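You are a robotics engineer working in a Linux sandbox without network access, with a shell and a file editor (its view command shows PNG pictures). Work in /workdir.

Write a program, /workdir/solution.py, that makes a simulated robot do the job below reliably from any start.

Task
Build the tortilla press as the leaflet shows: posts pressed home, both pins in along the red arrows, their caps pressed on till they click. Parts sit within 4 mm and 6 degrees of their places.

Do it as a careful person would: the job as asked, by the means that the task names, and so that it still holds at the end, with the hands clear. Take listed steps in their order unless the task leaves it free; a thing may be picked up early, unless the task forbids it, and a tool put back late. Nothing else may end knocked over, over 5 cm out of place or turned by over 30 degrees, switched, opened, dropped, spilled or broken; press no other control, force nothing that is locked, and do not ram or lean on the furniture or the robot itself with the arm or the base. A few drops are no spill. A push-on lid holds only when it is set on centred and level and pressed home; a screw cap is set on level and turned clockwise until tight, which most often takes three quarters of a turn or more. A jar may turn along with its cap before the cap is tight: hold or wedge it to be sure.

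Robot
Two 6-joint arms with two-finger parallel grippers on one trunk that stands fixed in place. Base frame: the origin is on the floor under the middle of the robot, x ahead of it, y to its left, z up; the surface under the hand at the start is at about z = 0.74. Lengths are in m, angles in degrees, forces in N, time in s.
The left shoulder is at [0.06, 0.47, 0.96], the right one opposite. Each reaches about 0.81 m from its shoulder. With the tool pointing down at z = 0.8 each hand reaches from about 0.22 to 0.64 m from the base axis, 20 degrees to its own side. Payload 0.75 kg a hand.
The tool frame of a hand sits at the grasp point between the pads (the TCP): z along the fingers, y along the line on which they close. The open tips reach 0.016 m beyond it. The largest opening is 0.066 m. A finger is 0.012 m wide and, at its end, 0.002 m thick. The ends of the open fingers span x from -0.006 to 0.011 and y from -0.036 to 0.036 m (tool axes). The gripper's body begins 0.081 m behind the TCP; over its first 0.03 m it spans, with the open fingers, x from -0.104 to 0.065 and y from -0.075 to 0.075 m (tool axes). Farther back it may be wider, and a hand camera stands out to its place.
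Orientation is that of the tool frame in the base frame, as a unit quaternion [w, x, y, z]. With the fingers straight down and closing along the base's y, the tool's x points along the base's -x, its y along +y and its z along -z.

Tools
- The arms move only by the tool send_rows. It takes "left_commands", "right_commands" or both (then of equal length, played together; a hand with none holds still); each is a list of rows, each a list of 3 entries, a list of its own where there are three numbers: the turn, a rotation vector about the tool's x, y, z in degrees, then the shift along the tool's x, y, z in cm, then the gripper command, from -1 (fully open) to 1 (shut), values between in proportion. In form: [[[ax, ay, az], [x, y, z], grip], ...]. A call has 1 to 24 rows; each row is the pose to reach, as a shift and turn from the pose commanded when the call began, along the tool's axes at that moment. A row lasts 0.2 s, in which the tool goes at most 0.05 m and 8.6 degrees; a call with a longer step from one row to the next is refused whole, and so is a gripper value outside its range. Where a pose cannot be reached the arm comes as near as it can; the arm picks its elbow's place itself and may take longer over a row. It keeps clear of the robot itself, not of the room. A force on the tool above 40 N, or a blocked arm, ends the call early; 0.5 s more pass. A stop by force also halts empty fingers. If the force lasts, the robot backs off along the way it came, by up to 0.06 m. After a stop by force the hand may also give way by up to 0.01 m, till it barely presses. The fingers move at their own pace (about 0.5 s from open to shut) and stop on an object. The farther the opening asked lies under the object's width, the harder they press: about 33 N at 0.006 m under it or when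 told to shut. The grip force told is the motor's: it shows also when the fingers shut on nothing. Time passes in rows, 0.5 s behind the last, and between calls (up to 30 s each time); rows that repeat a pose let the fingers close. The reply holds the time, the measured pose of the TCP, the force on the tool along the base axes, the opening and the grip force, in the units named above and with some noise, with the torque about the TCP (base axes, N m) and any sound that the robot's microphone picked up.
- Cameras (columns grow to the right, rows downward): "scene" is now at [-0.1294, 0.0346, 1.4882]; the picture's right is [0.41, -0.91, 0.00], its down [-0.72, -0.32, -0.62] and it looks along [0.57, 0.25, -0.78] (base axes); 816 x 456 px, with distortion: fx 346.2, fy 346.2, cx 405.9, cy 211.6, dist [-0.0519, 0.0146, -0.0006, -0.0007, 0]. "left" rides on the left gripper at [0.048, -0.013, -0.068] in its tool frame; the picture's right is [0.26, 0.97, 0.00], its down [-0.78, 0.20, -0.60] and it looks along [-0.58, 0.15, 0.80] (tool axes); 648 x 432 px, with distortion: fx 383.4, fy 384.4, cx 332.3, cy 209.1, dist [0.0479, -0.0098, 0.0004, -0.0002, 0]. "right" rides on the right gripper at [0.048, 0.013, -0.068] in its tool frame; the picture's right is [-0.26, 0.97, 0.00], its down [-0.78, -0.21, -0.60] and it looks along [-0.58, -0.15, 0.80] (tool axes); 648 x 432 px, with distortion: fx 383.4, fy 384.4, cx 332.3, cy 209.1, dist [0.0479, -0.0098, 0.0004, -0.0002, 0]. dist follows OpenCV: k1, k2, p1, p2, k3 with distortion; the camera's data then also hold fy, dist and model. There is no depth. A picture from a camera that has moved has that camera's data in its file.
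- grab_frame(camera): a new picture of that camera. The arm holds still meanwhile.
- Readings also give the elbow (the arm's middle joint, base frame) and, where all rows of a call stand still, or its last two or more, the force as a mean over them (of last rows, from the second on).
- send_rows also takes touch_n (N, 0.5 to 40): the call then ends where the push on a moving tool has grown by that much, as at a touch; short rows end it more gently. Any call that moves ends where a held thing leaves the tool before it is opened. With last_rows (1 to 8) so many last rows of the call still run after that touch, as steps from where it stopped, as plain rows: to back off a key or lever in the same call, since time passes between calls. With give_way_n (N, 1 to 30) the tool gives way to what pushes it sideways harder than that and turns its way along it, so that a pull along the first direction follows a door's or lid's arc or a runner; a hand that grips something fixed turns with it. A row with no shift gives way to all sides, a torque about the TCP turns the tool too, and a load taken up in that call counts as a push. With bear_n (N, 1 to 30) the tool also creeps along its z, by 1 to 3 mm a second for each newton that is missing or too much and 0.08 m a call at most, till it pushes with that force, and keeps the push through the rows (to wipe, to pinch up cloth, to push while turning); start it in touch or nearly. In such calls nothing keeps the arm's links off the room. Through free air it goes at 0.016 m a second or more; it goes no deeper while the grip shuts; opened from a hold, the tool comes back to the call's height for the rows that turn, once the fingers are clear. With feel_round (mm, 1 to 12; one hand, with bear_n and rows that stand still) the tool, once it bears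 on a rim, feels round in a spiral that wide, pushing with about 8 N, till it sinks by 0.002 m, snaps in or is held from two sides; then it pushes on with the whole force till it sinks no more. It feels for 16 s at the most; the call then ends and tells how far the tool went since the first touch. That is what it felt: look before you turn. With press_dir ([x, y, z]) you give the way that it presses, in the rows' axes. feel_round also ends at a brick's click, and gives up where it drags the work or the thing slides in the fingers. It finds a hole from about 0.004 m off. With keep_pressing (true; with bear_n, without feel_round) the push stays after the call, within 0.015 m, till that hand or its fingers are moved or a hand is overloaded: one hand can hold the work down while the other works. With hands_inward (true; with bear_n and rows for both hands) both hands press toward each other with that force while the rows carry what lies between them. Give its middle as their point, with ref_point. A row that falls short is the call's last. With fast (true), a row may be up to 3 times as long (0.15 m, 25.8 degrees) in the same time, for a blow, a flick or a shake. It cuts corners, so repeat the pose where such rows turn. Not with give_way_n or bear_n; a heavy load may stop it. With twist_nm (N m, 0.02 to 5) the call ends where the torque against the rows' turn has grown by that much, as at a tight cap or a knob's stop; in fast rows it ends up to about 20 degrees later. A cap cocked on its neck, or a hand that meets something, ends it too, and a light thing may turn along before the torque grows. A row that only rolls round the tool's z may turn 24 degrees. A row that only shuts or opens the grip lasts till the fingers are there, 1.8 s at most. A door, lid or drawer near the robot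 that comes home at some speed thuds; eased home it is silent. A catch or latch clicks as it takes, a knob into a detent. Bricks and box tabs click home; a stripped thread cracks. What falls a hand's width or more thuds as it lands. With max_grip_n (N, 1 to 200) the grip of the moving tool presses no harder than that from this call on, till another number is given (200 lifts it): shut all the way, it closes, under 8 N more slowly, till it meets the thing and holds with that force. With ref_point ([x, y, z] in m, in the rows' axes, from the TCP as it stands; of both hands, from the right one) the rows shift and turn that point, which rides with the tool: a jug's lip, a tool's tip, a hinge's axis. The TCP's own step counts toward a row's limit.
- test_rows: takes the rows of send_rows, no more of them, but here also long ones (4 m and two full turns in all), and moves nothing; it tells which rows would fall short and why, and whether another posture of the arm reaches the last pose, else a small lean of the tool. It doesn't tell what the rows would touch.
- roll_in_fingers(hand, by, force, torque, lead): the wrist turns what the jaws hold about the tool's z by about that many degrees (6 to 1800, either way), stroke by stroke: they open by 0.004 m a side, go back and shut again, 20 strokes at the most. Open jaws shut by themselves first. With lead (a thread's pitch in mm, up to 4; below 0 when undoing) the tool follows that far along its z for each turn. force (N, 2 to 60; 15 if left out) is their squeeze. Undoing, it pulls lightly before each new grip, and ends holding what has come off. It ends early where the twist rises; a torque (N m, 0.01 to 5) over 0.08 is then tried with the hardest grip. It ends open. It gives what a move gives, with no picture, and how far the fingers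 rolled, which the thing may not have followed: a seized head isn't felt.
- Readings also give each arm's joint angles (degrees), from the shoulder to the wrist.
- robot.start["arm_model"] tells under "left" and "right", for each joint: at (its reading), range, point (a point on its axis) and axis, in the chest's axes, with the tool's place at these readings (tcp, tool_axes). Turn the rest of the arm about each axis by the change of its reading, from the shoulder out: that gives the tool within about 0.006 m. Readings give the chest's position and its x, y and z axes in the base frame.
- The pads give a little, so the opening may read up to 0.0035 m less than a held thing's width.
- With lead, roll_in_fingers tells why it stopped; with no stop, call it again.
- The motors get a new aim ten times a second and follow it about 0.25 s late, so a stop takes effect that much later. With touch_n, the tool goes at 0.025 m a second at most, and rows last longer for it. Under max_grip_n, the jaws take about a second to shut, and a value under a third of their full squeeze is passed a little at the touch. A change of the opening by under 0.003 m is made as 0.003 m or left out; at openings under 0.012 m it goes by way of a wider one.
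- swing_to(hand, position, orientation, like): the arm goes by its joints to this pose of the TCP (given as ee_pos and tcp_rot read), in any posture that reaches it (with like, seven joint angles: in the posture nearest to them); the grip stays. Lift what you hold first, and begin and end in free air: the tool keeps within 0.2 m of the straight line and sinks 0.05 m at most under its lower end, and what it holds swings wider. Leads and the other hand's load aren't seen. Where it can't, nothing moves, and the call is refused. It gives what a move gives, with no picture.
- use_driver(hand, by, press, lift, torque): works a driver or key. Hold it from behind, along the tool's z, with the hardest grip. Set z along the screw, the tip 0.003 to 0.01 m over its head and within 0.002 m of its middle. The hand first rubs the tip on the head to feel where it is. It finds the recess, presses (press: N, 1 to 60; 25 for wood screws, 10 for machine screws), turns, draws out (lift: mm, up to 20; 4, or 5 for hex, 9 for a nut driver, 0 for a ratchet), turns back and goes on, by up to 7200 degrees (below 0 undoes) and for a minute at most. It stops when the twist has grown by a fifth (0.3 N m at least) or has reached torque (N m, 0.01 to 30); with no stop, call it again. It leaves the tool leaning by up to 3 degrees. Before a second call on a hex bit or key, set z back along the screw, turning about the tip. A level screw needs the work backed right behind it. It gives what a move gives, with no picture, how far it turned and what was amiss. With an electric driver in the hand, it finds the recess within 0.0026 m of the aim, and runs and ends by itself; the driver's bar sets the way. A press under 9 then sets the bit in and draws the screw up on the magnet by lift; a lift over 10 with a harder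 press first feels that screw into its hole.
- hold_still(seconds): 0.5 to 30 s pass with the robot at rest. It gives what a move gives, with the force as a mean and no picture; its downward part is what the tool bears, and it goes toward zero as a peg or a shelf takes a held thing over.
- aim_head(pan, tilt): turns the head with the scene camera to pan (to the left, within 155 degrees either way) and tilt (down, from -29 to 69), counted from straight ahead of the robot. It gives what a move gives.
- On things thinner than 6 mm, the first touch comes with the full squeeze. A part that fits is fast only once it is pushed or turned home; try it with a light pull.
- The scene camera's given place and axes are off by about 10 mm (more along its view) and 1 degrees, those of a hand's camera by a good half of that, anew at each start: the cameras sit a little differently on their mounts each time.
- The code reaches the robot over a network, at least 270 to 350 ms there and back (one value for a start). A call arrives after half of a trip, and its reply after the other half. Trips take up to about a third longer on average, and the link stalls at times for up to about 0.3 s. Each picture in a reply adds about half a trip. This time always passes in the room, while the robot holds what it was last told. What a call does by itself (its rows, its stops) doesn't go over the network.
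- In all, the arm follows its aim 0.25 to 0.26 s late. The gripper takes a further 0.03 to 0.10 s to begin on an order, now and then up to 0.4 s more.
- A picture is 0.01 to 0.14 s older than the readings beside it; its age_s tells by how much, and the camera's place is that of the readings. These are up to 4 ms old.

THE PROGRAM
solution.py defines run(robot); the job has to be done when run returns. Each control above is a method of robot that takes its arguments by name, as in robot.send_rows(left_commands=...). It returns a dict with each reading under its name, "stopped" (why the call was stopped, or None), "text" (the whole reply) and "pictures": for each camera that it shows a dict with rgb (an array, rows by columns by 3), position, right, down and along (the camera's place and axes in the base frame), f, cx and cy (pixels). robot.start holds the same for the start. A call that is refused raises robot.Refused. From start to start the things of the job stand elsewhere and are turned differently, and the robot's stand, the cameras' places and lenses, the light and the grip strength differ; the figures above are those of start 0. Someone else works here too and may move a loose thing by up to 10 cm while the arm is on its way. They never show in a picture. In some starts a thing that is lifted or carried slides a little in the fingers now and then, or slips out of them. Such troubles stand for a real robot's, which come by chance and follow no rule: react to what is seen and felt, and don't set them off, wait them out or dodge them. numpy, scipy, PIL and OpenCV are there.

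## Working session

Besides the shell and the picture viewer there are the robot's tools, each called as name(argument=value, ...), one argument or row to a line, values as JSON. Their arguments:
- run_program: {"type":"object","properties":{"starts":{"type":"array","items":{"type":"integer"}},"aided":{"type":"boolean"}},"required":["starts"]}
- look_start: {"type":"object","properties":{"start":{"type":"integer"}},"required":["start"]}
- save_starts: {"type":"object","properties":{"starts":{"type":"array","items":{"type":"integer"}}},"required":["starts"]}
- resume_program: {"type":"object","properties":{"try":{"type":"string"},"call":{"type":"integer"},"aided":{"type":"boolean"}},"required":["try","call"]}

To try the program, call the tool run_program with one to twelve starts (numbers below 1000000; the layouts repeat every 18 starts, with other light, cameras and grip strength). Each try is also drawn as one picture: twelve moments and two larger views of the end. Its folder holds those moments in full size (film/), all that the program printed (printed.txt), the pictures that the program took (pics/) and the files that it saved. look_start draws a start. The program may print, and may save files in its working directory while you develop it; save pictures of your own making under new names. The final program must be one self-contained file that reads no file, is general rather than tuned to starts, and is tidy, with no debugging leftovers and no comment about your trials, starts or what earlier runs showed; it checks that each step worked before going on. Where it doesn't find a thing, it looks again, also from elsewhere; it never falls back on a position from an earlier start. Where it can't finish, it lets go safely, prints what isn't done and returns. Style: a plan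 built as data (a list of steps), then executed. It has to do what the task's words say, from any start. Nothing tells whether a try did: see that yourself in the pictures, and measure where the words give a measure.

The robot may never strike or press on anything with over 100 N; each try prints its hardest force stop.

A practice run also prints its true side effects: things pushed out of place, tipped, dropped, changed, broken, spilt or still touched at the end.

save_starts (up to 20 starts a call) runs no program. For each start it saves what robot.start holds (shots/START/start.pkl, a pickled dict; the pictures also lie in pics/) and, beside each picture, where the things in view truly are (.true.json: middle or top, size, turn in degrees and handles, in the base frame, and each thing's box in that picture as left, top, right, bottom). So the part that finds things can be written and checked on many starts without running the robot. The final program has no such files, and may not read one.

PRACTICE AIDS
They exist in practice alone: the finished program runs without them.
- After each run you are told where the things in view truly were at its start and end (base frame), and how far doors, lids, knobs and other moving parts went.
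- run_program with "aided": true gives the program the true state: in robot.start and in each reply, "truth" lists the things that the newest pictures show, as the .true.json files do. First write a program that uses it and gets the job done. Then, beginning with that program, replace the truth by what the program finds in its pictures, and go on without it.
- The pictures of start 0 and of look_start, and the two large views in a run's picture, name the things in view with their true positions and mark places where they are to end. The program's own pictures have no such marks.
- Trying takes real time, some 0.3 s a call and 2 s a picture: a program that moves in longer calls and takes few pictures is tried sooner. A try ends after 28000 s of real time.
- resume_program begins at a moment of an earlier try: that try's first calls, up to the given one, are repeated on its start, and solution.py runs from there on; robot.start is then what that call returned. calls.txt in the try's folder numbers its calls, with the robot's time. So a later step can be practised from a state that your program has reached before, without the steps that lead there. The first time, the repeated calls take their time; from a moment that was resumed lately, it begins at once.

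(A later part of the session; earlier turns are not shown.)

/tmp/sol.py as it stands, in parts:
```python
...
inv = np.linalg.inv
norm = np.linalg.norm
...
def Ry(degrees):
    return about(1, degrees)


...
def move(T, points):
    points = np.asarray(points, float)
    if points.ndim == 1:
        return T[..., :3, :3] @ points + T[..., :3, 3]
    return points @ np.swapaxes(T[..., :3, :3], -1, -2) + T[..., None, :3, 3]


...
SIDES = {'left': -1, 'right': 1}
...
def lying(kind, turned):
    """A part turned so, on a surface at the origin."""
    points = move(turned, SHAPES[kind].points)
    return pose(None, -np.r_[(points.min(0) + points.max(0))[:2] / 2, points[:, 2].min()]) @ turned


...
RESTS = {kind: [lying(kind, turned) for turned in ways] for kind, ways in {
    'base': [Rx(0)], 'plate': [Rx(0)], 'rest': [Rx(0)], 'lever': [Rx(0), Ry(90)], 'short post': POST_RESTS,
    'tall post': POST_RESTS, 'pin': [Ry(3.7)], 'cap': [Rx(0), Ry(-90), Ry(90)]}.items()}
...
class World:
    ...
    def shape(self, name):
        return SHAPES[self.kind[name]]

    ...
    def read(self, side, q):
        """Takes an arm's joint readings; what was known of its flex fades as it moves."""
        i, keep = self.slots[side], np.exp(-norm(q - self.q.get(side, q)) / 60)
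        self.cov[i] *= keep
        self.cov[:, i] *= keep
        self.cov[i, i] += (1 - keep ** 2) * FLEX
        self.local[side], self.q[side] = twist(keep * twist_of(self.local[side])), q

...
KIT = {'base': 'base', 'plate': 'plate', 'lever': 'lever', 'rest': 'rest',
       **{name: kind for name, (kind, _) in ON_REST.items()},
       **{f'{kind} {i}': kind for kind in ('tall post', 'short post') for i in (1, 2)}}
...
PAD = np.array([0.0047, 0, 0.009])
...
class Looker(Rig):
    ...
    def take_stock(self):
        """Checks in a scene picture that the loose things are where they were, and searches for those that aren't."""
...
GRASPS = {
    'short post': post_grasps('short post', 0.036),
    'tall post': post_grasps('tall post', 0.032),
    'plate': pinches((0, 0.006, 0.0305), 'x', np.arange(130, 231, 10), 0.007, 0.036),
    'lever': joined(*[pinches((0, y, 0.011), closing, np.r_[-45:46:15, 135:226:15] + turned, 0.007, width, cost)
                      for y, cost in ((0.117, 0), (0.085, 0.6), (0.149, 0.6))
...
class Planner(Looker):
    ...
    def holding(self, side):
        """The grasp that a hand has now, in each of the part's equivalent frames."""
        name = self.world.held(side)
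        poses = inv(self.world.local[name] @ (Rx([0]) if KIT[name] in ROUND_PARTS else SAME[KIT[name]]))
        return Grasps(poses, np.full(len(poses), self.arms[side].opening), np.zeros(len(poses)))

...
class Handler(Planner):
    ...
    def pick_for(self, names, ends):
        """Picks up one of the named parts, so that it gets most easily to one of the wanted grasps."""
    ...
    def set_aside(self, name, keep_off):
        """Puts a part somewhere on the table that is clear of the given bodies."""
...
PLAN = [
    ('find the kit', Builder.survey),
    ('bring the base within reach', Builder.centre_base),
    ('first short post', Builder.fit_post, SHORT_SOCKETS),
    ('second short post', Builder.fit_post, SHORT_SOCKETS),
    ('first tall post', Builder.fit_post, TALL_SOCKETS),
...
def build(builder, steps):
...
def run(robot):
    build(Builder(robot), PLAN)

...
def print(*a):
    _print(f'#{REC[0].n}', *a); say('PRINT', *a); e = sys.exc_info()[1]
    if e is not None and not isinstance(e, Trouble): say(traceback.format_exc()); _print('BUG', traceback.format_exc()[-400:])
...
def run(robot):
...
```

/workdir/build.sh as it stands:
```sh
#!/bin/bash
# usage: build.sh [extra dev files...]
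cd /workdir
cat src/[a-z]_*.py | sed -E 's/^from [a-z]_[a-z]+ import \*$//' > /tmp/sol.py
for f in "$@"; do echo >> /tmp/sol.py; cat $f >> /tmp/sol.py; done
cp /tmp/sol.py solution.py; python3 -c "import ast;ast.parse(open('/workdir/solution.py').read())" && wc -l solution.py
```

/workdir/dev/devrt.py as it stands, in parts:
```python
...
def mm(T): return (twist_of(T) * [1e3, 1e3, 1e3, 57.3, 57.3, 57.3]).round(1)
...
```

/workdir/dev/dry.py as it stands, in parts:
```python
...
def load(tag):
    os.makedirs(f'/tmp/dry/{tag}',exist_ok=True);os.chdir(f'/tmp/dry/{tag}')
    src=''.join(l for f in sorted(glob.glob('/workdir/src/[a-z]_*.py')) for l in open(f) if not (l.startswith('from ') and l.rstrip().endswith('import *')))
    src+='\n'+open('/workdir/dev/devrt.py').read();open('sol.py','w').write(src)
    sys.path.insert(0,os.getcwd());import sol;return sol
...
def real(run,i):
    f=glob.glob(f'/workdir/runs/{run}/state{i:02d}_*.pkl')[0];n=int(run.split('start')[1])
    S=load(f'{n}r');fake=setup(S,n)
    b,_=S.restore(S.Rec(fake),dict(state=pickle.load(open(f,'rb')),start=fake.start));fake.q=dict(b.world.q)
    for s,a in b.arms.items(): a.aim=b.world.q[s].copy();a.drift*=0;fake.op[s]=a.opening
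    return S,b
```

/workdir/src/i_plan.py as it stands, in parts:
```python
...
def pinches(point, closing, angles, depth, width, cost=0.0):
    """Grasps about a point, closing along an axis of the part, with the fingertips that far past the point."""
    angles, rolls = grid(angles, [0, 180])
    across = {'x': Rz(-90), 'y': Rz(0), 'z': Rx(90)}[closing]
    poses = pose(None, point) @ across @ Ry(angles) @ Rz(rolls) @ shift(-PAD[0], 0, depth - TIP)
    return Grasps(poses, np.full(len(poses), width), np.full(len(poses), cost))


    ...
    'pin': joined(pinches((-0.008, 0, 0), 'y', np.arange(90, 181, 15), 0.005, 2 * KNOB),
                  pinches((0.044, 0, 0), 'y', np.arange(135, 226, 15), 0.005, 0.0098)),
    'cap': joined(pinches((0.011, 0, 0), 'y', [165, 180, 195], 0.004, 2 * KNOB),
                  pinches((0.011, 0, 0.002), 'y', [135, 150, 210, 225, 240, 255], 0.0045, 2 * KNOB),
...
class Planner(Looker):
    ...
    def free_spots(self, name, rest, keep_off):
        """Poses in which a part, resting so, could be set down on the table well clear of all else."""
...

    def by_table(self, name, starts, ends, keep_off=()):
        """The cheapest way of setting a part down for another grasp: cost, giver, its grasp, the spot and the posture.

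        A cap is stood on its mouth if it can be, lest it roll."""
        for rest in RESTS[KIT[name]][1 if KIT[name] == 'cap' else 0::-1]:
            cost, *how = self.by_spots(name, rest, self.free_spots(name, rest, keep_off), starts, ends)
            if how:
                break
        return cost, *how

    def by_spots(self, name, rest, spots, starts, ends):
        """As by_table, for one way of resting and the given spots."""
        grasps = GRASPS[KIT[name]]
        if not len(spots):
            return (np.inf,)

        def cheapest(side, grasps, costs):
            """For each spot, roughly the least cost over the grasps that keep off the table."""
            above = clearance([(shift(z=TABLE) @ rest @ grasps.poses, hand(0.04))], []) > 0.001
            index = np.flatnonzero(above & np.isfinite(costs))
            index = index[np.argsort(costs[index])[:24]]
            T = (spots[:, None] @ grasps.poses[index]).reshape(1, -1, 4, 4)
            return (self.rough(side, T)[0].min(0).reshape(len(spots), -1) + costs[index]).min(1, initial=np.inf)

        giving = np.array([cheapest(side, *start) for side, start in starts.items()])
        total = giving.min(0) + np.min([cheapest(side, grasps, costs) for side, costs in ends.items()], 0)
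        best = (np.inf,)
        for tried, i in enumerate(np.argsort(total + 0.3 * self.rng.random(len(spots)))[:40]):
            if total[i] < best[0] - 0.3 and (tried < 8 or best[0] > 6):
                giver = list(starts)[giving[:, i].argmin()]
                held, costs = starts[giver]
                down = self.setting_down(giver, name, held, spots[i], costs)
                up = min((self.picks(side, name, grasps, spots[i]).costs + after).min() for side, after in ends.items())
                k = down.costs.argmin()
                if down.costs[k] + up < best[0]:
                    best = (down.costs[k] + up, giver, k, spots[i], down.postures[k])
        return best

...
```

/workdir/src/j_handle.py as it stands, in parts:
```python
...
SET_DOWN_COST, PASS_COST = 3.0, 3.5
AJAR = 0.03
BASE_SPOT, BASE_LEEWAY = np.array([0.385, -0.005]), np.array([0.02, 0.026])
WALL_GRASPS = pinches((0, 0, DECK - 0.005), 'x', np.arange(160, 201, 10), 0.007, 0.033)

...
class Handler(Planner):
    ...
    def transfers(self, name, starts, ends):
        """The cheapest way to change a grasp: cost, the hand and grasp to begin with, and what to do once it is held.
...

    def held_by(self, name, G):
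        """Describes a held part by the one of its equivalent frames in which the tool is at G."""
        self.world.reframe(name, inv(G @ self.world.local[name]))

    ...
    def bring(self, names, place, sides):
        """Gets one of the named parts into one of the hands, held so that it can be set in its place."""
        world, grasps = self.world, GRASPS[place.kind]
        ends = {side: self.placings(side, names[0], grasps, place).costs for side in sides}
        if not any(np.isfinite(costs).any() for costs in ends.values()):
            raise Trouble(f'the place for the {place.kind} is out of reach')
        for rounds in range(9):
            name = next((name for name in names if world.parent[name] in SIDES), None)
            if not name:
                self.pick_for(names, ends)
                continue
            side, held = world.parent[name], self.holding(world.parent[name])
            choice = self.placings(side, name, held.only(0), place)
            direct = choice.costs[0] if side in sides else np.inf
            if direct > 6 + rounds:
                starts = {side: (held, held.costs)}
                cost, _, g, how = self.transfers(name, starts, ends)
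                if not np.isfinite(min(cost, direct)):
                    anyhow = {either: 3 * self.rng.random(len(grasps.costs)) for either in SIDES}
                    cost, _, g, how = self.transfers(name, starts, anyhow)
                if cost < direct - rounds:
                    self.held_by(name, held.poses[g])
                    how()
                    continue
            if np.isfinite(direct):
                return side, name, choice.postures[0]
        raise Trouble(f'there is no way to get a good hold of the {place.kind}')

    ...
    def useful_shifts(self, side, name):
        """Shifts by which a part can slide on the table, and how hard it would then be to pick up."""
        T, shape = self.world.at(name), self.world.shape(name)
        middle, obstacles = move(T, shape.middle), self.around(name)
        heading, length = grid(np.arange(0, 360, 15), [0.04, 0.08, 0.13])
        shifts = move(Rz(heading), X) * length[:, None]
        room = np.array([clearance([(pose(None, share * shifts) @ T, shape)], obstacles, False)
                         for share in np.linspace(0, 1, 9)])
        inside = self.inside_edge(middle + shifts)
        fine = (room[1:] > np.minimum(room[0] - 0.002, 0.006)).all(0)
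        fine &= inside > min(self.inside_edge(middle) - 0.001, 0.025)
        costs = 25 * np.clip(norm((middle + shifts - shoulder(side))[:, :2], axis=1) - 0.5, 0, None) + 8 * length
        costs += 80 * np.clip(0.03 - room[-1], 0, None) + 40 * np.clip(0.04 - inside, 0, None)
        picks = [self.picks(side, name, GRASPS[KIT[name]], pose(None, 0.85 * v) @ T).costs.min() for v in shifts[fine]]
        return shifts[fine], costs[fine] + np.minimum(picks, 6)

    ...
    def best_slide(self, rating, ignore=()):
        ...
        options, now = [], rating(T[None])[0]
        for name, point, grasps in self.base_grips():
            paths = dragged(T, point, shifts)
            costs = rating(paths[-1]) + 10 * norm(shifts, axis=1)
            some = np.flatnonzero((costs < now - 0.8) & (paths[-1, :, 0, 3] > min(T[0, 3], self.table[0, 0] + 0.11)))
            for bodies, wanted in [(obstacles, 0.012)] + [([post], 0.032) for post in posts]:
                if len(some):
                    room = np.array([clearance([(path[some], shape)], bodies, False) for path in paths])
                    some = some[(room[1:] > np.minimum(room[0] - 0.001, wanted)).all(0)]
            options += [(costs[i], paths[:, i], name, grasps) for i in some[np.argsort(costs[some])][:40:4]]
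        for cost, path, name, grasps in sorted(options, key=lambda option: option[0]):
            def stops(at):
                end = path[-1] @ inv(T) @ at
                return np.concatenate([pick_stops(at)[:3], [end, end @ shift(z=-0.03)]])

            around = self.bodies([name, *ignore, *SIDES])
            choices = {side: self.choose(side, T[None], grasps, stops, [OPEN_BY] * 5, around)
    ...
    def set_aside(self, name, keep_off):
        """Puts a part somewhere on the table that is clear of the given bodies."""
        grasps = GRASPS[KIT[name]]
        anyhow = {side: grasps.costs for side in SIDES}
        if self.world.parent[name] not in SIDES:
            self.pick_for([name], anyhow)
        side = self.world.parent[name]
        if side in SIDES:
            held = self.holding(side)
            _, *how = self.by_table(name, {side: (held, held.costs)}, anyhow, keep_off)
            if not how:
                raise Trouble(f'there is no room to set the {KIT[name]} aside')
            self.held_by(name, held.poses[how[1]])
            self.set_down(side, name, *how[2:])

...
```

```bash
cd /workdir && cat > /tmp/t3.py <<'E'
import sys;sys.path.insert(0,'/workdir/dev');from ed import *
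f='j_handle.py'
sub(f,"np.minimum(room[0] - 0.001, wanted)","np.clip(room[0] - 0.001, 0, wanted)")
sub(f,"np.minimum(room[0] - 0.002, 0.006)","np.clip(room[0] - 0.002, -0.001, 0.006)")
sub(f,"""                    anyhow = {either: 3 * self.rng.random(len(grasps.costs)) for either in SIDES}
                    cost, _, g, how = self.transfers(name, starts, anyhow)
""","""                    cost, _, g, how = self.transfers(name, starts, self.stepping_stones(grasps, ends))
""")
sub(f,"    def held_by(self",'''    def stepping_stones(self, grasps, ends):
        """Costs of grasps to go by where no single change leads to a wanted one: those that leave room for it."""
        pads = move(grasps.poses, PAD)
        room = norm(pads[:, None] - pads[np.isfinite(list(ends.values())).any(0)], axis=-1).max(1)
        return {side: 3 * self.rng.random(len(pads)) + 100 * np.clip(0.03 - room, 0, None) for side in SIDES}

    def held_by(self''')
sub('i_plan.py',"""                  pinches((0.044, 0, 0), 'y', np.arange(135, 226, 15), 0.005, 0.0098)),
""","""                  pinches((0.044, 0, 0), 'y', np.arange(135, 226, 15), 0.005, 0.0098),
                  pinches((0.068, 0, 0), 'y', [180, 205, 230], 0.005, 0.0098, 1.0)),
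""")
E
python3 /tmp/t3.py && cat > /tmp/p88.py <<'E'
import sys;sys.path.insert(0,'/workdir/dev');from dry import *
S,b=real('020_start88',10);S.keep=lambda *a:None
S.build(b,S.PLAN[10:]);print(open('log.txt').read().count('pass_over'))
import subprocess;print(subprocess.run("grep -E 'PRINT|====|pass_over|> pick |by_air|slide' log.txt | cut -c1-150",shell=True,capture_output=True,text=True).stdout)
E
time python3 /tmp/p88.py
```

```text
#713 The press is built.
3
#565  ======== 10 lever pin  t=0.0 cpu=0
#568      < by_air inf 
#568      < by_air inf 
#568      > pick right pin 2 G[ 39.  -0.  11. 180.   0.   0.] [ 408.  -53.  757.    0.    0. -106.] [ 48.  38.  76.   0.  65. -25.]
#577     < by_air inf 
#577     < by_air 1.367 
#577     > pass_over right pin 2 [ 40.  47.  80. 105.  68. -26.] [  0.   0.   0. 180.   0.   0.] G[ 73.   0.  11.   0. 180.   0.] [ 34.  23. 136. 136.
#592     < by_air 1.082 
#592     > pass_over left pin 2 [47. 30. 96. 62. 41. 81.] [  0.   0.   0. 120.   0.   0.] G[-17.   0.   7.   0. 105.   0.] [ 34.   6. 116.  66.  49.  
#638  ======== 11 lever cap  t=120.8 cpu=8
#643      < by_air 3.408 cpu 3.0
#643      > pick right cap 1 G[  3.  -0.  10. 178.   0.  24.] [ 328. -160.  757.    0.    0. -106.] [ 52.  32.  91.  -6.  72. -19.]
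#652     < by_air 2.394 
#652     > pass_over right cap 1 [ 45.  27. 110. 102.  36.  79.] [  0.   0.   0. -90.  -0.  -0.] G[  23.    0.    4.   -0. -120.   -0.] [ 45.  18. 102
#706  ======== 12 look the press over  t=240.9 cpu=17
#713  PRINT The press is built.

real	0m18.283s
user	0m19.173s
sys	0m0.296s
```

```bash
cd /workdir && cat dev/resume.py; python3 dev/resume.py 020_start88 10 12
```

```text
# usage: resume.py run_dir index [stop]  -> builds solution.py to resume there
import sys,glob,pickle,zlib,base64,os
d,i=sys.argv[1],int(sys.argv[2]);d=glob.glob(f'/workdir/runs/{d}*')[0]
f=sorted(glob.glob(f'{d}/state{i:02d}_*.pkl'))[0];st=pickle.load(open(f,'rb'))
blob=base64.b64encode(zlib.compress(pickle.dumps(dict(state=st,start=pickle.load(open(d+'/start.pkl','rb')))))).decode()
open('/tmp/resume_part.py','w').write(f'RESUME = "{blob}"\n'+(f'STOP_AT = {sys.argv[3]}\n' if len(sys.argv)>3 else ''))
os.system('/workdir/build.sh dev/devrt.py /tmp/resume_part.py');print(os.path.basename(d),'call',st[1],len(blob))
2963 solution.py
020_start88 call 565 2090540
```

resume_program(
  try="020_start88",
  call=565,
  aided=true,
)

```text
start 88: the program ran to its end; ended at 1357 s after 139 calls; force stops 0; side effects: press hinge post1 is still touched; picture: runs/021_start88/film.png
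truly, at the start (base frame, m): tortilla press base middle [0.401, 0.14, 0.757], turned 90.0 degrees; press plate middle [0.451, 0.35, 0.761], turned -86.0 degrees; lever middle [0.353, 0.522, 0.751], turned -77.0 degrees; steel pin middle [0.396, -0.087, 0.757], turned -15.0 degrees; steel pin middle [0.349, -0.074, 0.757], turned -15.0 degrees; short post middle [0.535, -0.019, 0.75], turned -42.0 degrees; short post middle [0.549, -0.164, 0.75], turned 124.0 degrees; tall post middle [0.254, -0.047, 0.75], turned -100.0 degrees; tall post middle [0.433, -0.257, 0.75], turned 161.0 degrees; red cap middle [0.371, -0.178, 0.756], turned -15.0 degrees; red cap middle [0.325, -0.165, 0.756], turned -15.0 degrees; pin rest middle [0.366, -0.106, 0.748], turned -105.0 degrees; leaflet middle [0.754, 0.191, 0.873], turned -77.0 degrees
truly, at the end (base frame, m): tortilla press base middle [0.39, 0.101, 0.757], turned 60.0 degrees; press plate middle [0.392, 0.104, 0.795], turned 69.0 degrees; lever middle [0.379, 0.056, 0.805], turned 72.0 degrees; steel pin middle [0.352, 0.32, 0.748], turned -4.0 degrees; steel pin middle [0.253, -0.02, 0.748], turned 8.0 degrees; short post middle [0.308, 0.183, 0.788], turned -120.0 degrees; tall post middle [0.469, -0.08, 0.75], turned 116.0 degrees; tall post middle [0.561, 0.231, 0.75], turned 68.0 degrees; red cap middle [0.318, 0.155, 0.826], turned -49.0 degrees; red cap middle [0.325, -0.165, 0.756], turned -16.0 degrees
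#610 lever pin: the base is not where it was
#627 lever pin: the fingers did not close squarely on the base
#642 lever pin: the fingers did not close squarely on the base
#667 lever pin: the fingers did not close squarely on the base
#679 lever pin: the fingers did not close squarely on the base
#691 lever pin: the fingers did not close squarely on the base
#703 lever pin: the fingers did not close squarely on the base
#704 Not done: lever pin, lever cap, look the press over
```

View /workdir/runs/021_start88/film.png

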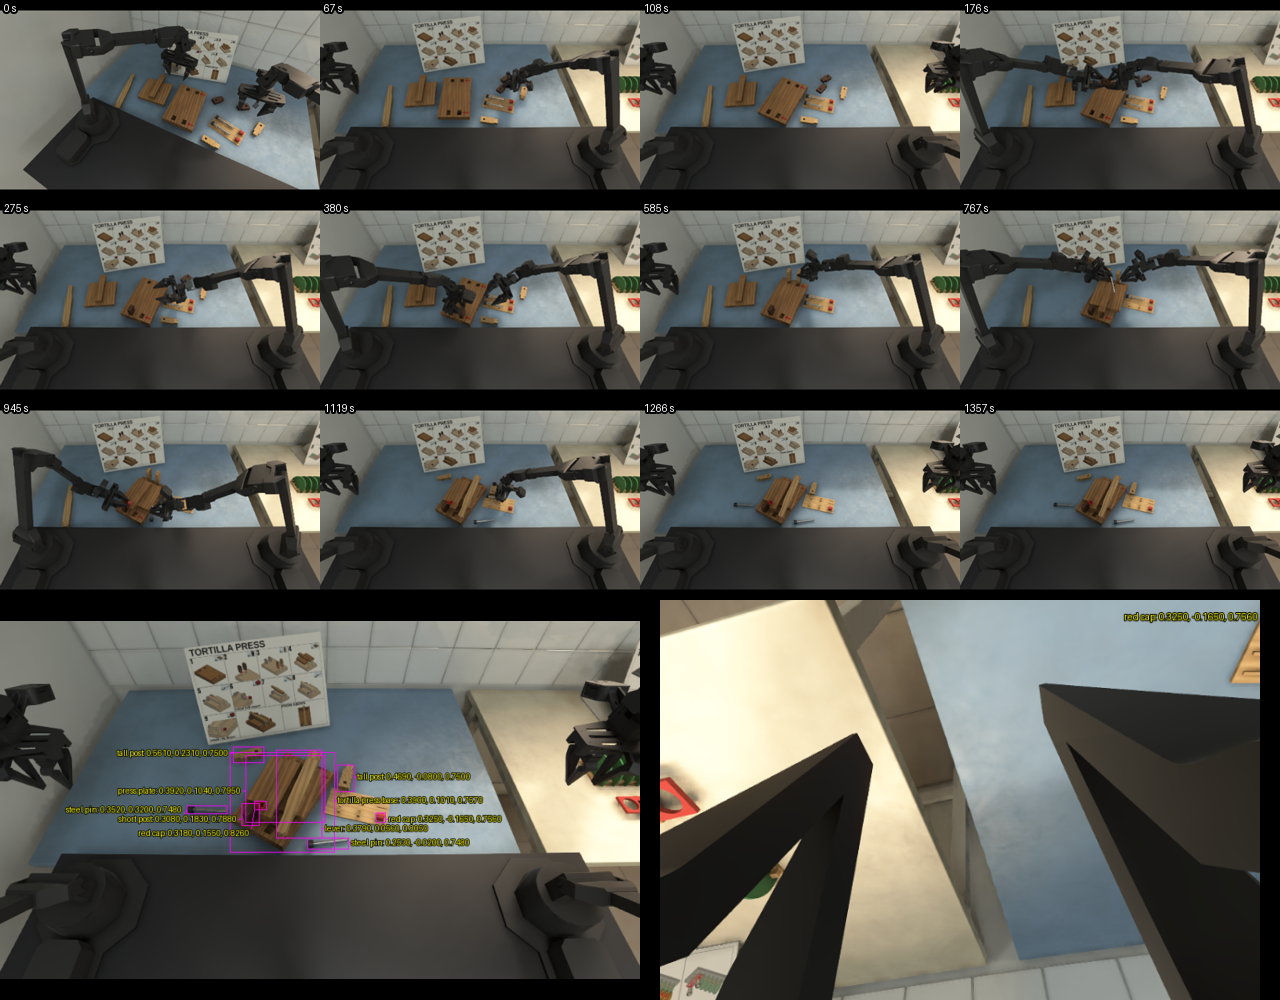

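```bash
cd /workdir && W=160 dev/lg 021_start88 565 630 'NOTHING' | grep -v -E "< route|unseen" | head -130
```

```text
#565 ======== 10 lever pin t=1054.8 cpu=3
#565 > begin pin[-39. -112. 87.]
#565 > take_stock
#568 scene base: False seen 123 sh 0.19 su 0 [-0. -0. -0. 0. 0. 0.] err [8.9 -40.9 -0.1]
#568 find scene base False False
#568 find scene base True False
#568 > seek base
#571 find left base False False
#571 find left base True False
#574 find left base False False
#574 find left base True False
#578 take_in right base seen 140 sh 0.66 merit 11.5 axis [0.85 -0.52 -0.] err [79.4 17.3 -0.2]
#578 find right base False True sh 0.66 [469.4 118.3 739.8 0.2 -0. -31.4] err [79.4 17.3 -0.2]
#578 scene rest: True seen 85 sh 0.89 su 0 [-0.1 0.2 0.1 -0.1 0.1 -0.1] err [0.7 -4.4 0.4]
#578 scene pin 2: True seen 35 sh 0.77 su 0 [-0. -0. -0. -0. 0. -0.] err [0.6 -4. -0.6]
#578 > centre_base 9
#578 < best_slide 53.85 
#578 < best_slide 53.85 
#578 > offer (pin 2) pin[-39. -112. 87.] (left right)
#578 > bring (pin 2) pin[-39. -112. 87.] (left right)
#578 < placings left pin 2 1.1 n 7 
#578 < placings right pin 2 1.8 n 4 
#578 > pick_for (pin 2) {left right}
#578 < picks left pin 2 inf n 0 
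#578 < picks right pin 2 0.6 n 5 
#578 < by_air inf 
#578 < by_air 2.139 cpu 1.3
#578 < transfers 5.639 cpu 1.7
#578 > pick right pin 2 G[51. 0. 9. -0. -165. -0.] [408. -53. 757. 0. 0. -106.] [44. 29. 97. 11. 42. 143.]
#578 > close_on right pin 2 G[51. 0. 9. -0. -165. -0.] [44. 29. 97. 11. 42. 143.]
#580 > confirm right pin 2
#581 right rest: True seen 129 sh 1.00 su 3 [-1.3 0.5 0.5 -0.1 0.3 -0.2] err [0.7 -4.4 0.4]
#581 right pin 2: True seen 119 sh 0.89 su 1 [-0.6 0.1 -0.2 0. 0.2 0.2] err [0.9 -3.9 -0.8]
#582 > confirm right pin 2
#583 right rest: True seen 156 sh 1.00 su 2 [-0.1 0.2 0.6 -0. -0.1 -0.3] err [0.7 -4.4 0.5]
#583 right pin 2: True seen 175 sh 0.81 su 0 [0. -0.3 0.1 0. 0. 0.1] err [0.8 -3.8 -0.7]
#585 < settle 0.55 
#586 < hold right p [393.5 -101.9 765.8] F [-0.2, -1.6, -0.1] op 0.0088 off [-0. 0. 0.4 0. -0.2 0.] 
#588 right pin 2: True seen 73 sh 1.00 su 0 [-0. -0.1 0.4 -0. 0.2 -0.] err [1.7 -4.2 -0.1]
#588 < placings right pin 2 inf n 0 
#588 < by_air 1.505 
#588 < transfers 5.005 
#588 > pass_over right pin 2 [42. 40. 90. 109. 59. 26.] [0. 0. 0. -150. -0. -0.] G[-12. 0. 11. 0. 135. 0.] [28. 5. 110. 68. 56. 44.]
#593 right pin 2: True seen 73 sh 0.96 su 0 [0. 0.1 0.1 -0. -0. -0.1] err [2. -3.2 1.3]
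#593 > close_on left pin 2 G[-12. 0. 11. 0. 135. 0.] [28. 5. 110. 68. 56. 44.]
#595 > confirm left pin 2
#596 left pin 2: True seen 106 sh 0.79 su 1 [0.3 -0.8 -0. -0. 0.6 -0.4] err [2.4 -3.2 1.2]
#597 > confirm left pin 2
#598 left pin 2: True seen 122 sh 0.83 su 0 [-0.2 -0. -0.1 0. -0. -0.1] err [2.3 -3.2 1.3]
#601 < settle 0.96 
#602 < hold left p [367. 77.5 990.1] F [2.3, -0.3, -0.3] op 0.0206 off [-0.3 -0. -0.3 0. 0. 0.] 
#605 left pin 2: True seen 90 sh 0.80 su 1 [0.4 0. 1.5 0. 0.3 0.1] err [1.9 -3.7 1.8]
#605 < placings left pin 2 1.1 n 1 
#610 left base: False seen 189 sh 0.07 su 5 [3.5 -0.2 1.6 -0. -0. -0.1] err [79.4 17.1 -0.2]
#610 left lever: False seen 51 sh 0.26 su 3 [-1. 0.4 -2.2 -0.1 0.3 0.1] err [98.1 75.6 21.3]
#610 left tall post 2: False seen 15 sh 0.05 su 0 [-0. 0. 0.1 0. 0. -0.] err [-33.4 87.2 48.8]
#610 left pin 2: True seen 90 sh 0.82 su 0 [0. 0. 0.1 0. -0.2 0.1] err [0.8 -2.6 0.7]
#610 PRINT lever pin: the base is not where it was
#610 > recover
#610 > begin pin[-39. -112. 87.]
#610 > take_stock
#611 scene base: False seen 97 sh 0.39 su 3 [-0.8 -3.1 -0. 0.1 -0. 0.2] err [79.4 17.1 -0.2]
#611 find scene base False False
#611 find scene base True False
#611 > seek base
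#614 take_in right base seen 227 sh 0.68 merit 34.7 axis [-0.51 -0.86 -0.] err [3.5 -0.6 -0.]
#614 find right base False True sh 0.68 [393.5 100.4 740. -0. 0.1 -120.7] err [3.5 -0.6 -0.]
#614 scene rest: True seen 86 sh 0.94 su 0 [-0. 0.1 0. -0.1 0. -0.] err [0.7 -4.4 0.5]
#614 > centre_base 2.25
#614 < best_slide 11.4 
#614 < best_slide 11.4 
#614 > slide_base [..] right G[30. -112. 97. 174. 1. -46.] [72. 40. 66. -8. 45. 16.]
#614 > stand_aside left
#617 > close_on right base G[30. -112. 97. 174. 1. -46.] [72. 40. 66. -8. 45. 16.]
#619 > confirm right base
#620 right base: True seen 29 sh 0.82 su 1 [-0.2 1.4 0.1 0.1 -0. -0.3] err [4.6 -0.7 -0.]
#621 > confirm right base
#622 right base: True seen 49 sh 1.00 su 5 [2.9 -0.3 -1.4 0.3 -0.4 -0.1] err [3.4 -2.4 -0.3]
#623 < settle 0.23 
#624 > back_off right 0.048
#627 PRINT lever pin: the fingers did not close squarely on the base
#627 > recover
#627 > begin pin[-39. -112. 87.]
#627 > take_stock
#629 scene base: True seen 136 sh 0.80 su 0 [0.6 0.1 0. 0. 0.1 -0.1] err [3.2 -3. -0.3]
#629 scene rest: True seen 86 sh 0.95 su 0 [-0. 0.1 0. -0.1 0. -0.] 
#629 > centre_base 1.286
#629 < best_slide 10.85 
#629 < best_slide 10.85 
#629 > slide_base [..] right G[30. -112. 97. 174. 1. -46.] [72. 39. 67. -9. 45. 17.]
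#629 > stand_aside left
#630 > close_on right base G[30. -112. 97. 174. 1. -46.] [72. 39. 67. -9. 45. 17.]
```

```bash
cd /workdir && python3 - <<'E'
import pickle
L=pickle.load(open('runs/021_start88/log.pkl','rb'))
for n,k,r in L[:5]:
    if n=='grab_frame':
        for x in r['truth']: print(x['name'],x['centre'],x['yaw'])
E
cat > dev/x_pass.py <<'E'
def passes(b):
    grasps = GRASPS['pin']; pads = move(grasps.poses, PAD)[:, 0]
    only = lambda lo, hi: np.where((pads > lo) & (pads < hi), 0.0, np.inf)
    for name in ('pin 1', 'pin 2'):
        b.take_stock()
        b.pick_for([name], {'right': only(0.03, 0.055)})
        for side, ends in (('right', {'left': only(0.055, 1)}), ('left', {'right': only(-1, 0.01)}), ('right', {'left': only(0.03, 0.055)}), ('left', {'right': only(0.055, 1)}), ('right', {'left': only(-1, 0.01)})):
            held = b.holding(side)
            cost, _, g, how = b.transfers(name, {side: (held, held.costs)}, ends)
            print(name, side, cost)
            if how is None: break
            b.held_by(name, held.poses[g]); how()
            print('   now', mm(inv(b.world.local[name])))
        b.set_aside(name, ())
PLAN[1:] = [('passes', passes)]
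TRIES = 1
E
./build.sh dev/devrt.py dev/x_pass.py
```

```text
tortilla press base [0.39, 0.101, 0.757] 60.0
press plate [0.392, 0.104, 0.795] 69.0
lever [0.379, 0.056, 0.805] 72.0
steel pin [0.396, -0.087, 0.757] -15.0
steel pin [0.253, -0.02, 0.748] 8.0
short post [0.308, 0.183, 0.788] -120.0
short post [0.187, 0.116, 0.758] -5.0
tall post [0.469, -0.08, 0.75] 116.0
tall post [0.561, 0.231, 0.75] 68.0
red cap [0.318, 0.155, 0.826] -49.0
red cap [0.324, -0.165, 0.756] -15.0
2977 solution.py
```

run_program(
  starts=[88,90],
  aided=true,
)

```text
start 88: the program ran to its end; ended at 211 s after 104 calls; force stops 0; side effects: press lever pin is still touched; picture: runs/022_start88/film.png
truly, at the start (base frame, m): tortilla press base middle [0.401, 0.14, 0.757], turned 90.0 degrees; press plate middle [0.451, 0.35, 0.761], turned -86.0 degrees; lever middle [0.353, 0.522, 0.751], turned -77.0 degrees; steel pin middle [0.396, -0.087, 0.757], turned -15.0 degrees; steel pin middle [0.349, -0.074, 0.757], turned -15.0 degrees; short post middle [0.535, -0.019, 0.75], turned -42.0 degrees; short post middle [0.549, -0.164, 0.75], turned 124.0 degrees; tall post middle [0.254, -0.047, 0.75], turned -100.0 degrees; tall post middle [0.433, -0.257, 0.75], turned 161.0 degrees; red cap middle [0.371, -0.178, 0.756], turned -15.0 degrees; red cap middle [0.325, -0.165, 0.756], turned -15.0 degrees; pin rest middle [0.366, -0.106, 0.748], turned -105.0 degrees; leaflet middle [0.754, 0.191, 0.873], turned -77.0 degrees
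truly, at the end (base frame, m): tortilla press base middle [0.401, 0.14, 0.757], turned 90.0 degrees; press plate middle [0.451, 0.35, 0.761], turned -86.0 degrees; lever middle [0.353, 0.522, 0.751], turned -77.0 degrees; steel pin middle [0.395, -0.087, 0.757], turned -15.0 degrees; steel pin middle [0.356, -0.039, 0.922], turned -1.0 degrees; short post middle [0.535, -0.019, 0.75], turned -42.0 degrees; short post middle [0.549, -0.164, 0.75], turned 124.0 degrees; tall post middle [0.254, -0.047, 0.75], turned -100.0 degrees; tall post middle [0.433, -0.257, 0.75], turned 161.0 degrees; red cap middle [0.371, -0.178, 0.756], turned -15.0 degrees; red cap middle [0.324, -0.165, 0.756], turned -15.0 degrees; pin rest middle [0.366, -0.106, 0.748], turned -105.0 degrees; leaflet middle [0.754, 0.191, 0.873], turned -77.0 degrees
#30 pin 1 right 4.3057080807723915
#45    now [  73.3    0.1   11.    -0.  -179.6   -0. ]
#45 pin 1 left 3.8602477551329546
#59    now [ -18.8   -0.1   -5.2 -127.4   -0.5 -126.7]
#59 pin 1 right 3.872213784539112
#74    now [  51.2   -0.1    8.4    0.  -164.9    0. ]
#74 pin 1 left 4.692192541301761
#89    now [  78.8    0.1    3.3    0.  -130.2    0. ]
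#89 pin 1 right 3.860243176589572
#104    now [-18.3   0.1   1.5 155.9  -0.2  89.9]
#104 passes: there is no room to set the pin aside
#104 let go: there is no room to set the pin aside
#104 clear the left hand: there is no room to set the pin aside
#104 clear the right hand: there is no room to set the pin aside
#104 Not done: passes

start 90: the program ran to its end; ended at 227 s after 109 calls; force stops 0; side effects: press lever pin is still touched; picture: runs/022_start90/film.png
truly, at the start (base frame, m): tortilla press base middle [0.431, 0.035, 0.757], turned 83.0 degrees; press plate middle [0.4, 0.247, 0.761], turned -95.0 degrees; lever middle [0.408, 0.379, 0.751], turned -89.0 degrees; steel pin middle [0.345, -0.168, 0.757], turned -2.0 degrees; steel pin middle [0.297, -0.167, 0.757], turned -2.0 degrees; short post middle [0.732, -0.209, 0.75], turned 130.0 degrees; short post middle [0.659, -0.152, 0.75], turned -94.0 degrees; tall post middle [0.468, -0.162, 0.75], turned 30.0 degrees; tall post middle [0.474, -0.253, 0.75], turned -153.0 degrees; red cap middle [0.342, -0.262, 0.756], turned -2.0 degrees; red cap middle [0.294, -0.261, 0.756], turned -2.0 degrees; pin rest middle [0.321, -0.193, 0.748], turned -92.0 degrees; leaflet middle [0.778, 0.136, 0.873], turned -80.0 degrees
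truly, at the end (base frame, m): tortilla press base middle [0.431, 0.035, 0.757], turned 83.0 degrees; press plate middle [0.4, 0.247, 0.761], turned -95.0 degrees; lever middle [0.408, 0.379, 0.751], turned -89.0 degrees; steel pin middle [0.344, -0.168, 0.757], turned -1.0 degrees; steel pin middle [0.366, 0.14, 0.943], turned 168.0 degrees; short post middle [0.659, -0.152, 0.75], turned -94.0 degrees; tall post middle [0.468, -0.162, 0.75], turned 30.0 degrees; tall post middle [0.474, -0.253, 0.75], turned -153.0 degrees; red cap middle [0.342, -0.262, 0.756], turned -1.0 degrees; red cap middle [0.295, -0.261, 0.756], turned 0.0 degrees; pin rest middle [0.32, -0.194, 0.748], turned -91.0 degrees; leaflet middle [0.778, 0.136, 0.873], turned -80.0 degrees
#30 pin 1 right 4.3741591694497854
#47    now [  72.2    0.1   10.3    0.3 -179.6   -0. ]
#47 pin 1 left 3.856886872710317
#63    now [ -19.7   -0.1   -5.6 -125.    -0.6 -129. ]
#63 pin 1 right 3.8855327584934884
#77    now [  47.7   -0.    10.1    0.3 -179.7    0. ]
#77 pin 1 left 4.407249667115166
#94    now [ 62.   -0.2  10.8 180.    0.2   1.2]
#94 pin 1 right 3.869103921174859
#109    now [ -19.5    0.     1.2 -156.5   -0.3  -88.7]
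#109 passes: there is no room to set the pin aside
#109 let go: there is no room to set the pin aside
#109 clear the left hand: there is no room to set the pin aside
#109 clear the right hand: there is no room to set the pin aside
#109 Not done: passes
```

```bash
cd /workdir && cat > /tmp/t4.py <<'E'
import sys;sys.path.insert(0,'/workdir/dev');from ed import *
f='i_plan.py'
cut(f,"    def by_table(self","    def by_spots(",'''    def by_table(self, name, starts, ends, keep_off=(), leans=(0,)):
        """The cheapest way of setting a part down for another grasp: cost, giver, its grasp, the spot and the posture.

        It is set down with the first of the leans that can be had. A cap is stood on its mouth, lest it roll."""
        kind = KIT[name]
        rests = RESTS[kind][1::-1] if kind == 'cap' else RESTS[kind][:1]
        for rest in [lying(kind, Ry(lean) @ rest) for lean in leans for rest in rests]:
            cost, *how = self.by_spots(name, rest, self.free_spots(name, rest, keep_off), starts, ends)
            if how:
                break
        return cost, *how

''')
sub('j_handle.py',"anyhow, keep_off)\n","anyhow, keep_off, LEANS)\n")
sub('j_handle.py',"AJAR = 0.03\n","AJAR = 0.03\nLEANS = 0, 15, -15, 30, -30, 50, -50\n")
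E
python3 /tmp/t4.py && cat > /tmp/sa.py <<'E'
import sys,time;sys.path.insert(0,'/workdir/dev');from dry import *
S,b=real('020_start90',2);w=b.world
for name in ('pin 1','cap 1','short post 1','tall post 1','lever','plate'):
    G=S.GRASPS[S.KIT[name]];old=w.local[name],w.parent[name];res=[];t=time.time()
    for g in np.random.default_rng(0).permutation(len(G.costs))[:14]:
        side=['left','right'][g%2];w.local[name],w.parent[name]=S.inv(G.poses[g]),side;b.arms[side].opening=G.widths[g]
        held=b.holding(side);_,*how=b.by_table(name,{side:(held,held.costs)},{s:G.costs for s in S.SIDES},(),S.LEANS)
        res.append(f'{1e3*(S.move(how[2],w.shape(name).middle)[2]-.74):.0f}' if how else 'NONE');b.arms[side].opening=.066
    w.local[name],w.parent[name]=old;print(name,*res,f'{time.time()-t:.0f}s')
E
python3 /tmp/sa.py
```

```text
pin 1 21 8 8 8 8 21 21 21 21 8 8 8 8 8 9s
cap 1 11 10 11 11 11 10 11 11 11 11 11 10 13 11 13s
short post 1 NONE 10 31 26 26 18 10 26 10 10 25 10 10 26 23s
tall post 1 NONE 10 40 31 31 21 10 31 10 10 30 10 10 31 26s
lever 21 11 21 NONE NONE 21 21 NONE 11 21 11 21 21 11 16s
plate 21 21 21 21 21 21 21 42 21 21 21 21 21 21 3s
```

```bash
cd /workdir && cat build.sh && wc -l src/* && ls && cat /tmp/sa.py
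```

```text
#!/bin/bash
# usage: build.sh [extra dev files...]
cd /workdir
cat src/[a-z]_*.py | sed -E 's/^from [a-z]_[a-z]+ import \*$//' > /tmp/sol.py
for f in "$@"; do echo >> /tmp/sol.py; cat $f >> /tmp/sol.py; done
cp /tmp/sol.py solution.py; python3 -c "import ast;ast.parse(open('/workdir/solution.py').read())" && wc -l solution.py
   115 src/a_geo.py
   198 src/b_shapes.py
   131 src/c_arms.py
   285 src/d_see.py
   130 src/e_find.py
   132 src/f_world.py
   282 src/g_rig.py
   348 src/h_look.py
   305 src/i_plan.py
   411 src/j_handle.py
   388 src/k_build.py
    70 src/l_job.py
  2795 total
build.sh
dev
pics
runs
shots
solution.py
src
start0
import sys,time;sys.path.insert(0,'/workdir/dev');from dry import *
S,b=real('020_start90',2);w=b.world
for name in ('pin 1','cap 1','short post 1','tall post 1','lever','plate'):
    G=S.GRASPS[S.KIT[name]];old=w.local[name],w.parent[name];res=[];t=time.time()
    for g in np.random.default_rng(0).permutation(len(G.costs))[:14]:
        side=['left','right'][g%2];w.local[name],w.parent[name]=S.inv(G.poses[g]),side;b.arms[side].opening=G.widths[g]
        held=b.holding(side);_,*how=b.by_table(name,{side:(held,held.costs)},{s:G.costs for s in S.SIDES},(),S.LEANS)
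        res.append(f'{1e3*(S.move(how[2],w.shape(name).middle)[2]-.74):.0f}' if how else 'NONE');b.arms[side].opening=.066
    w.local[name],w.parent[name]=old;print(name,*res,f'{time.time()-t:.0f}s')
```

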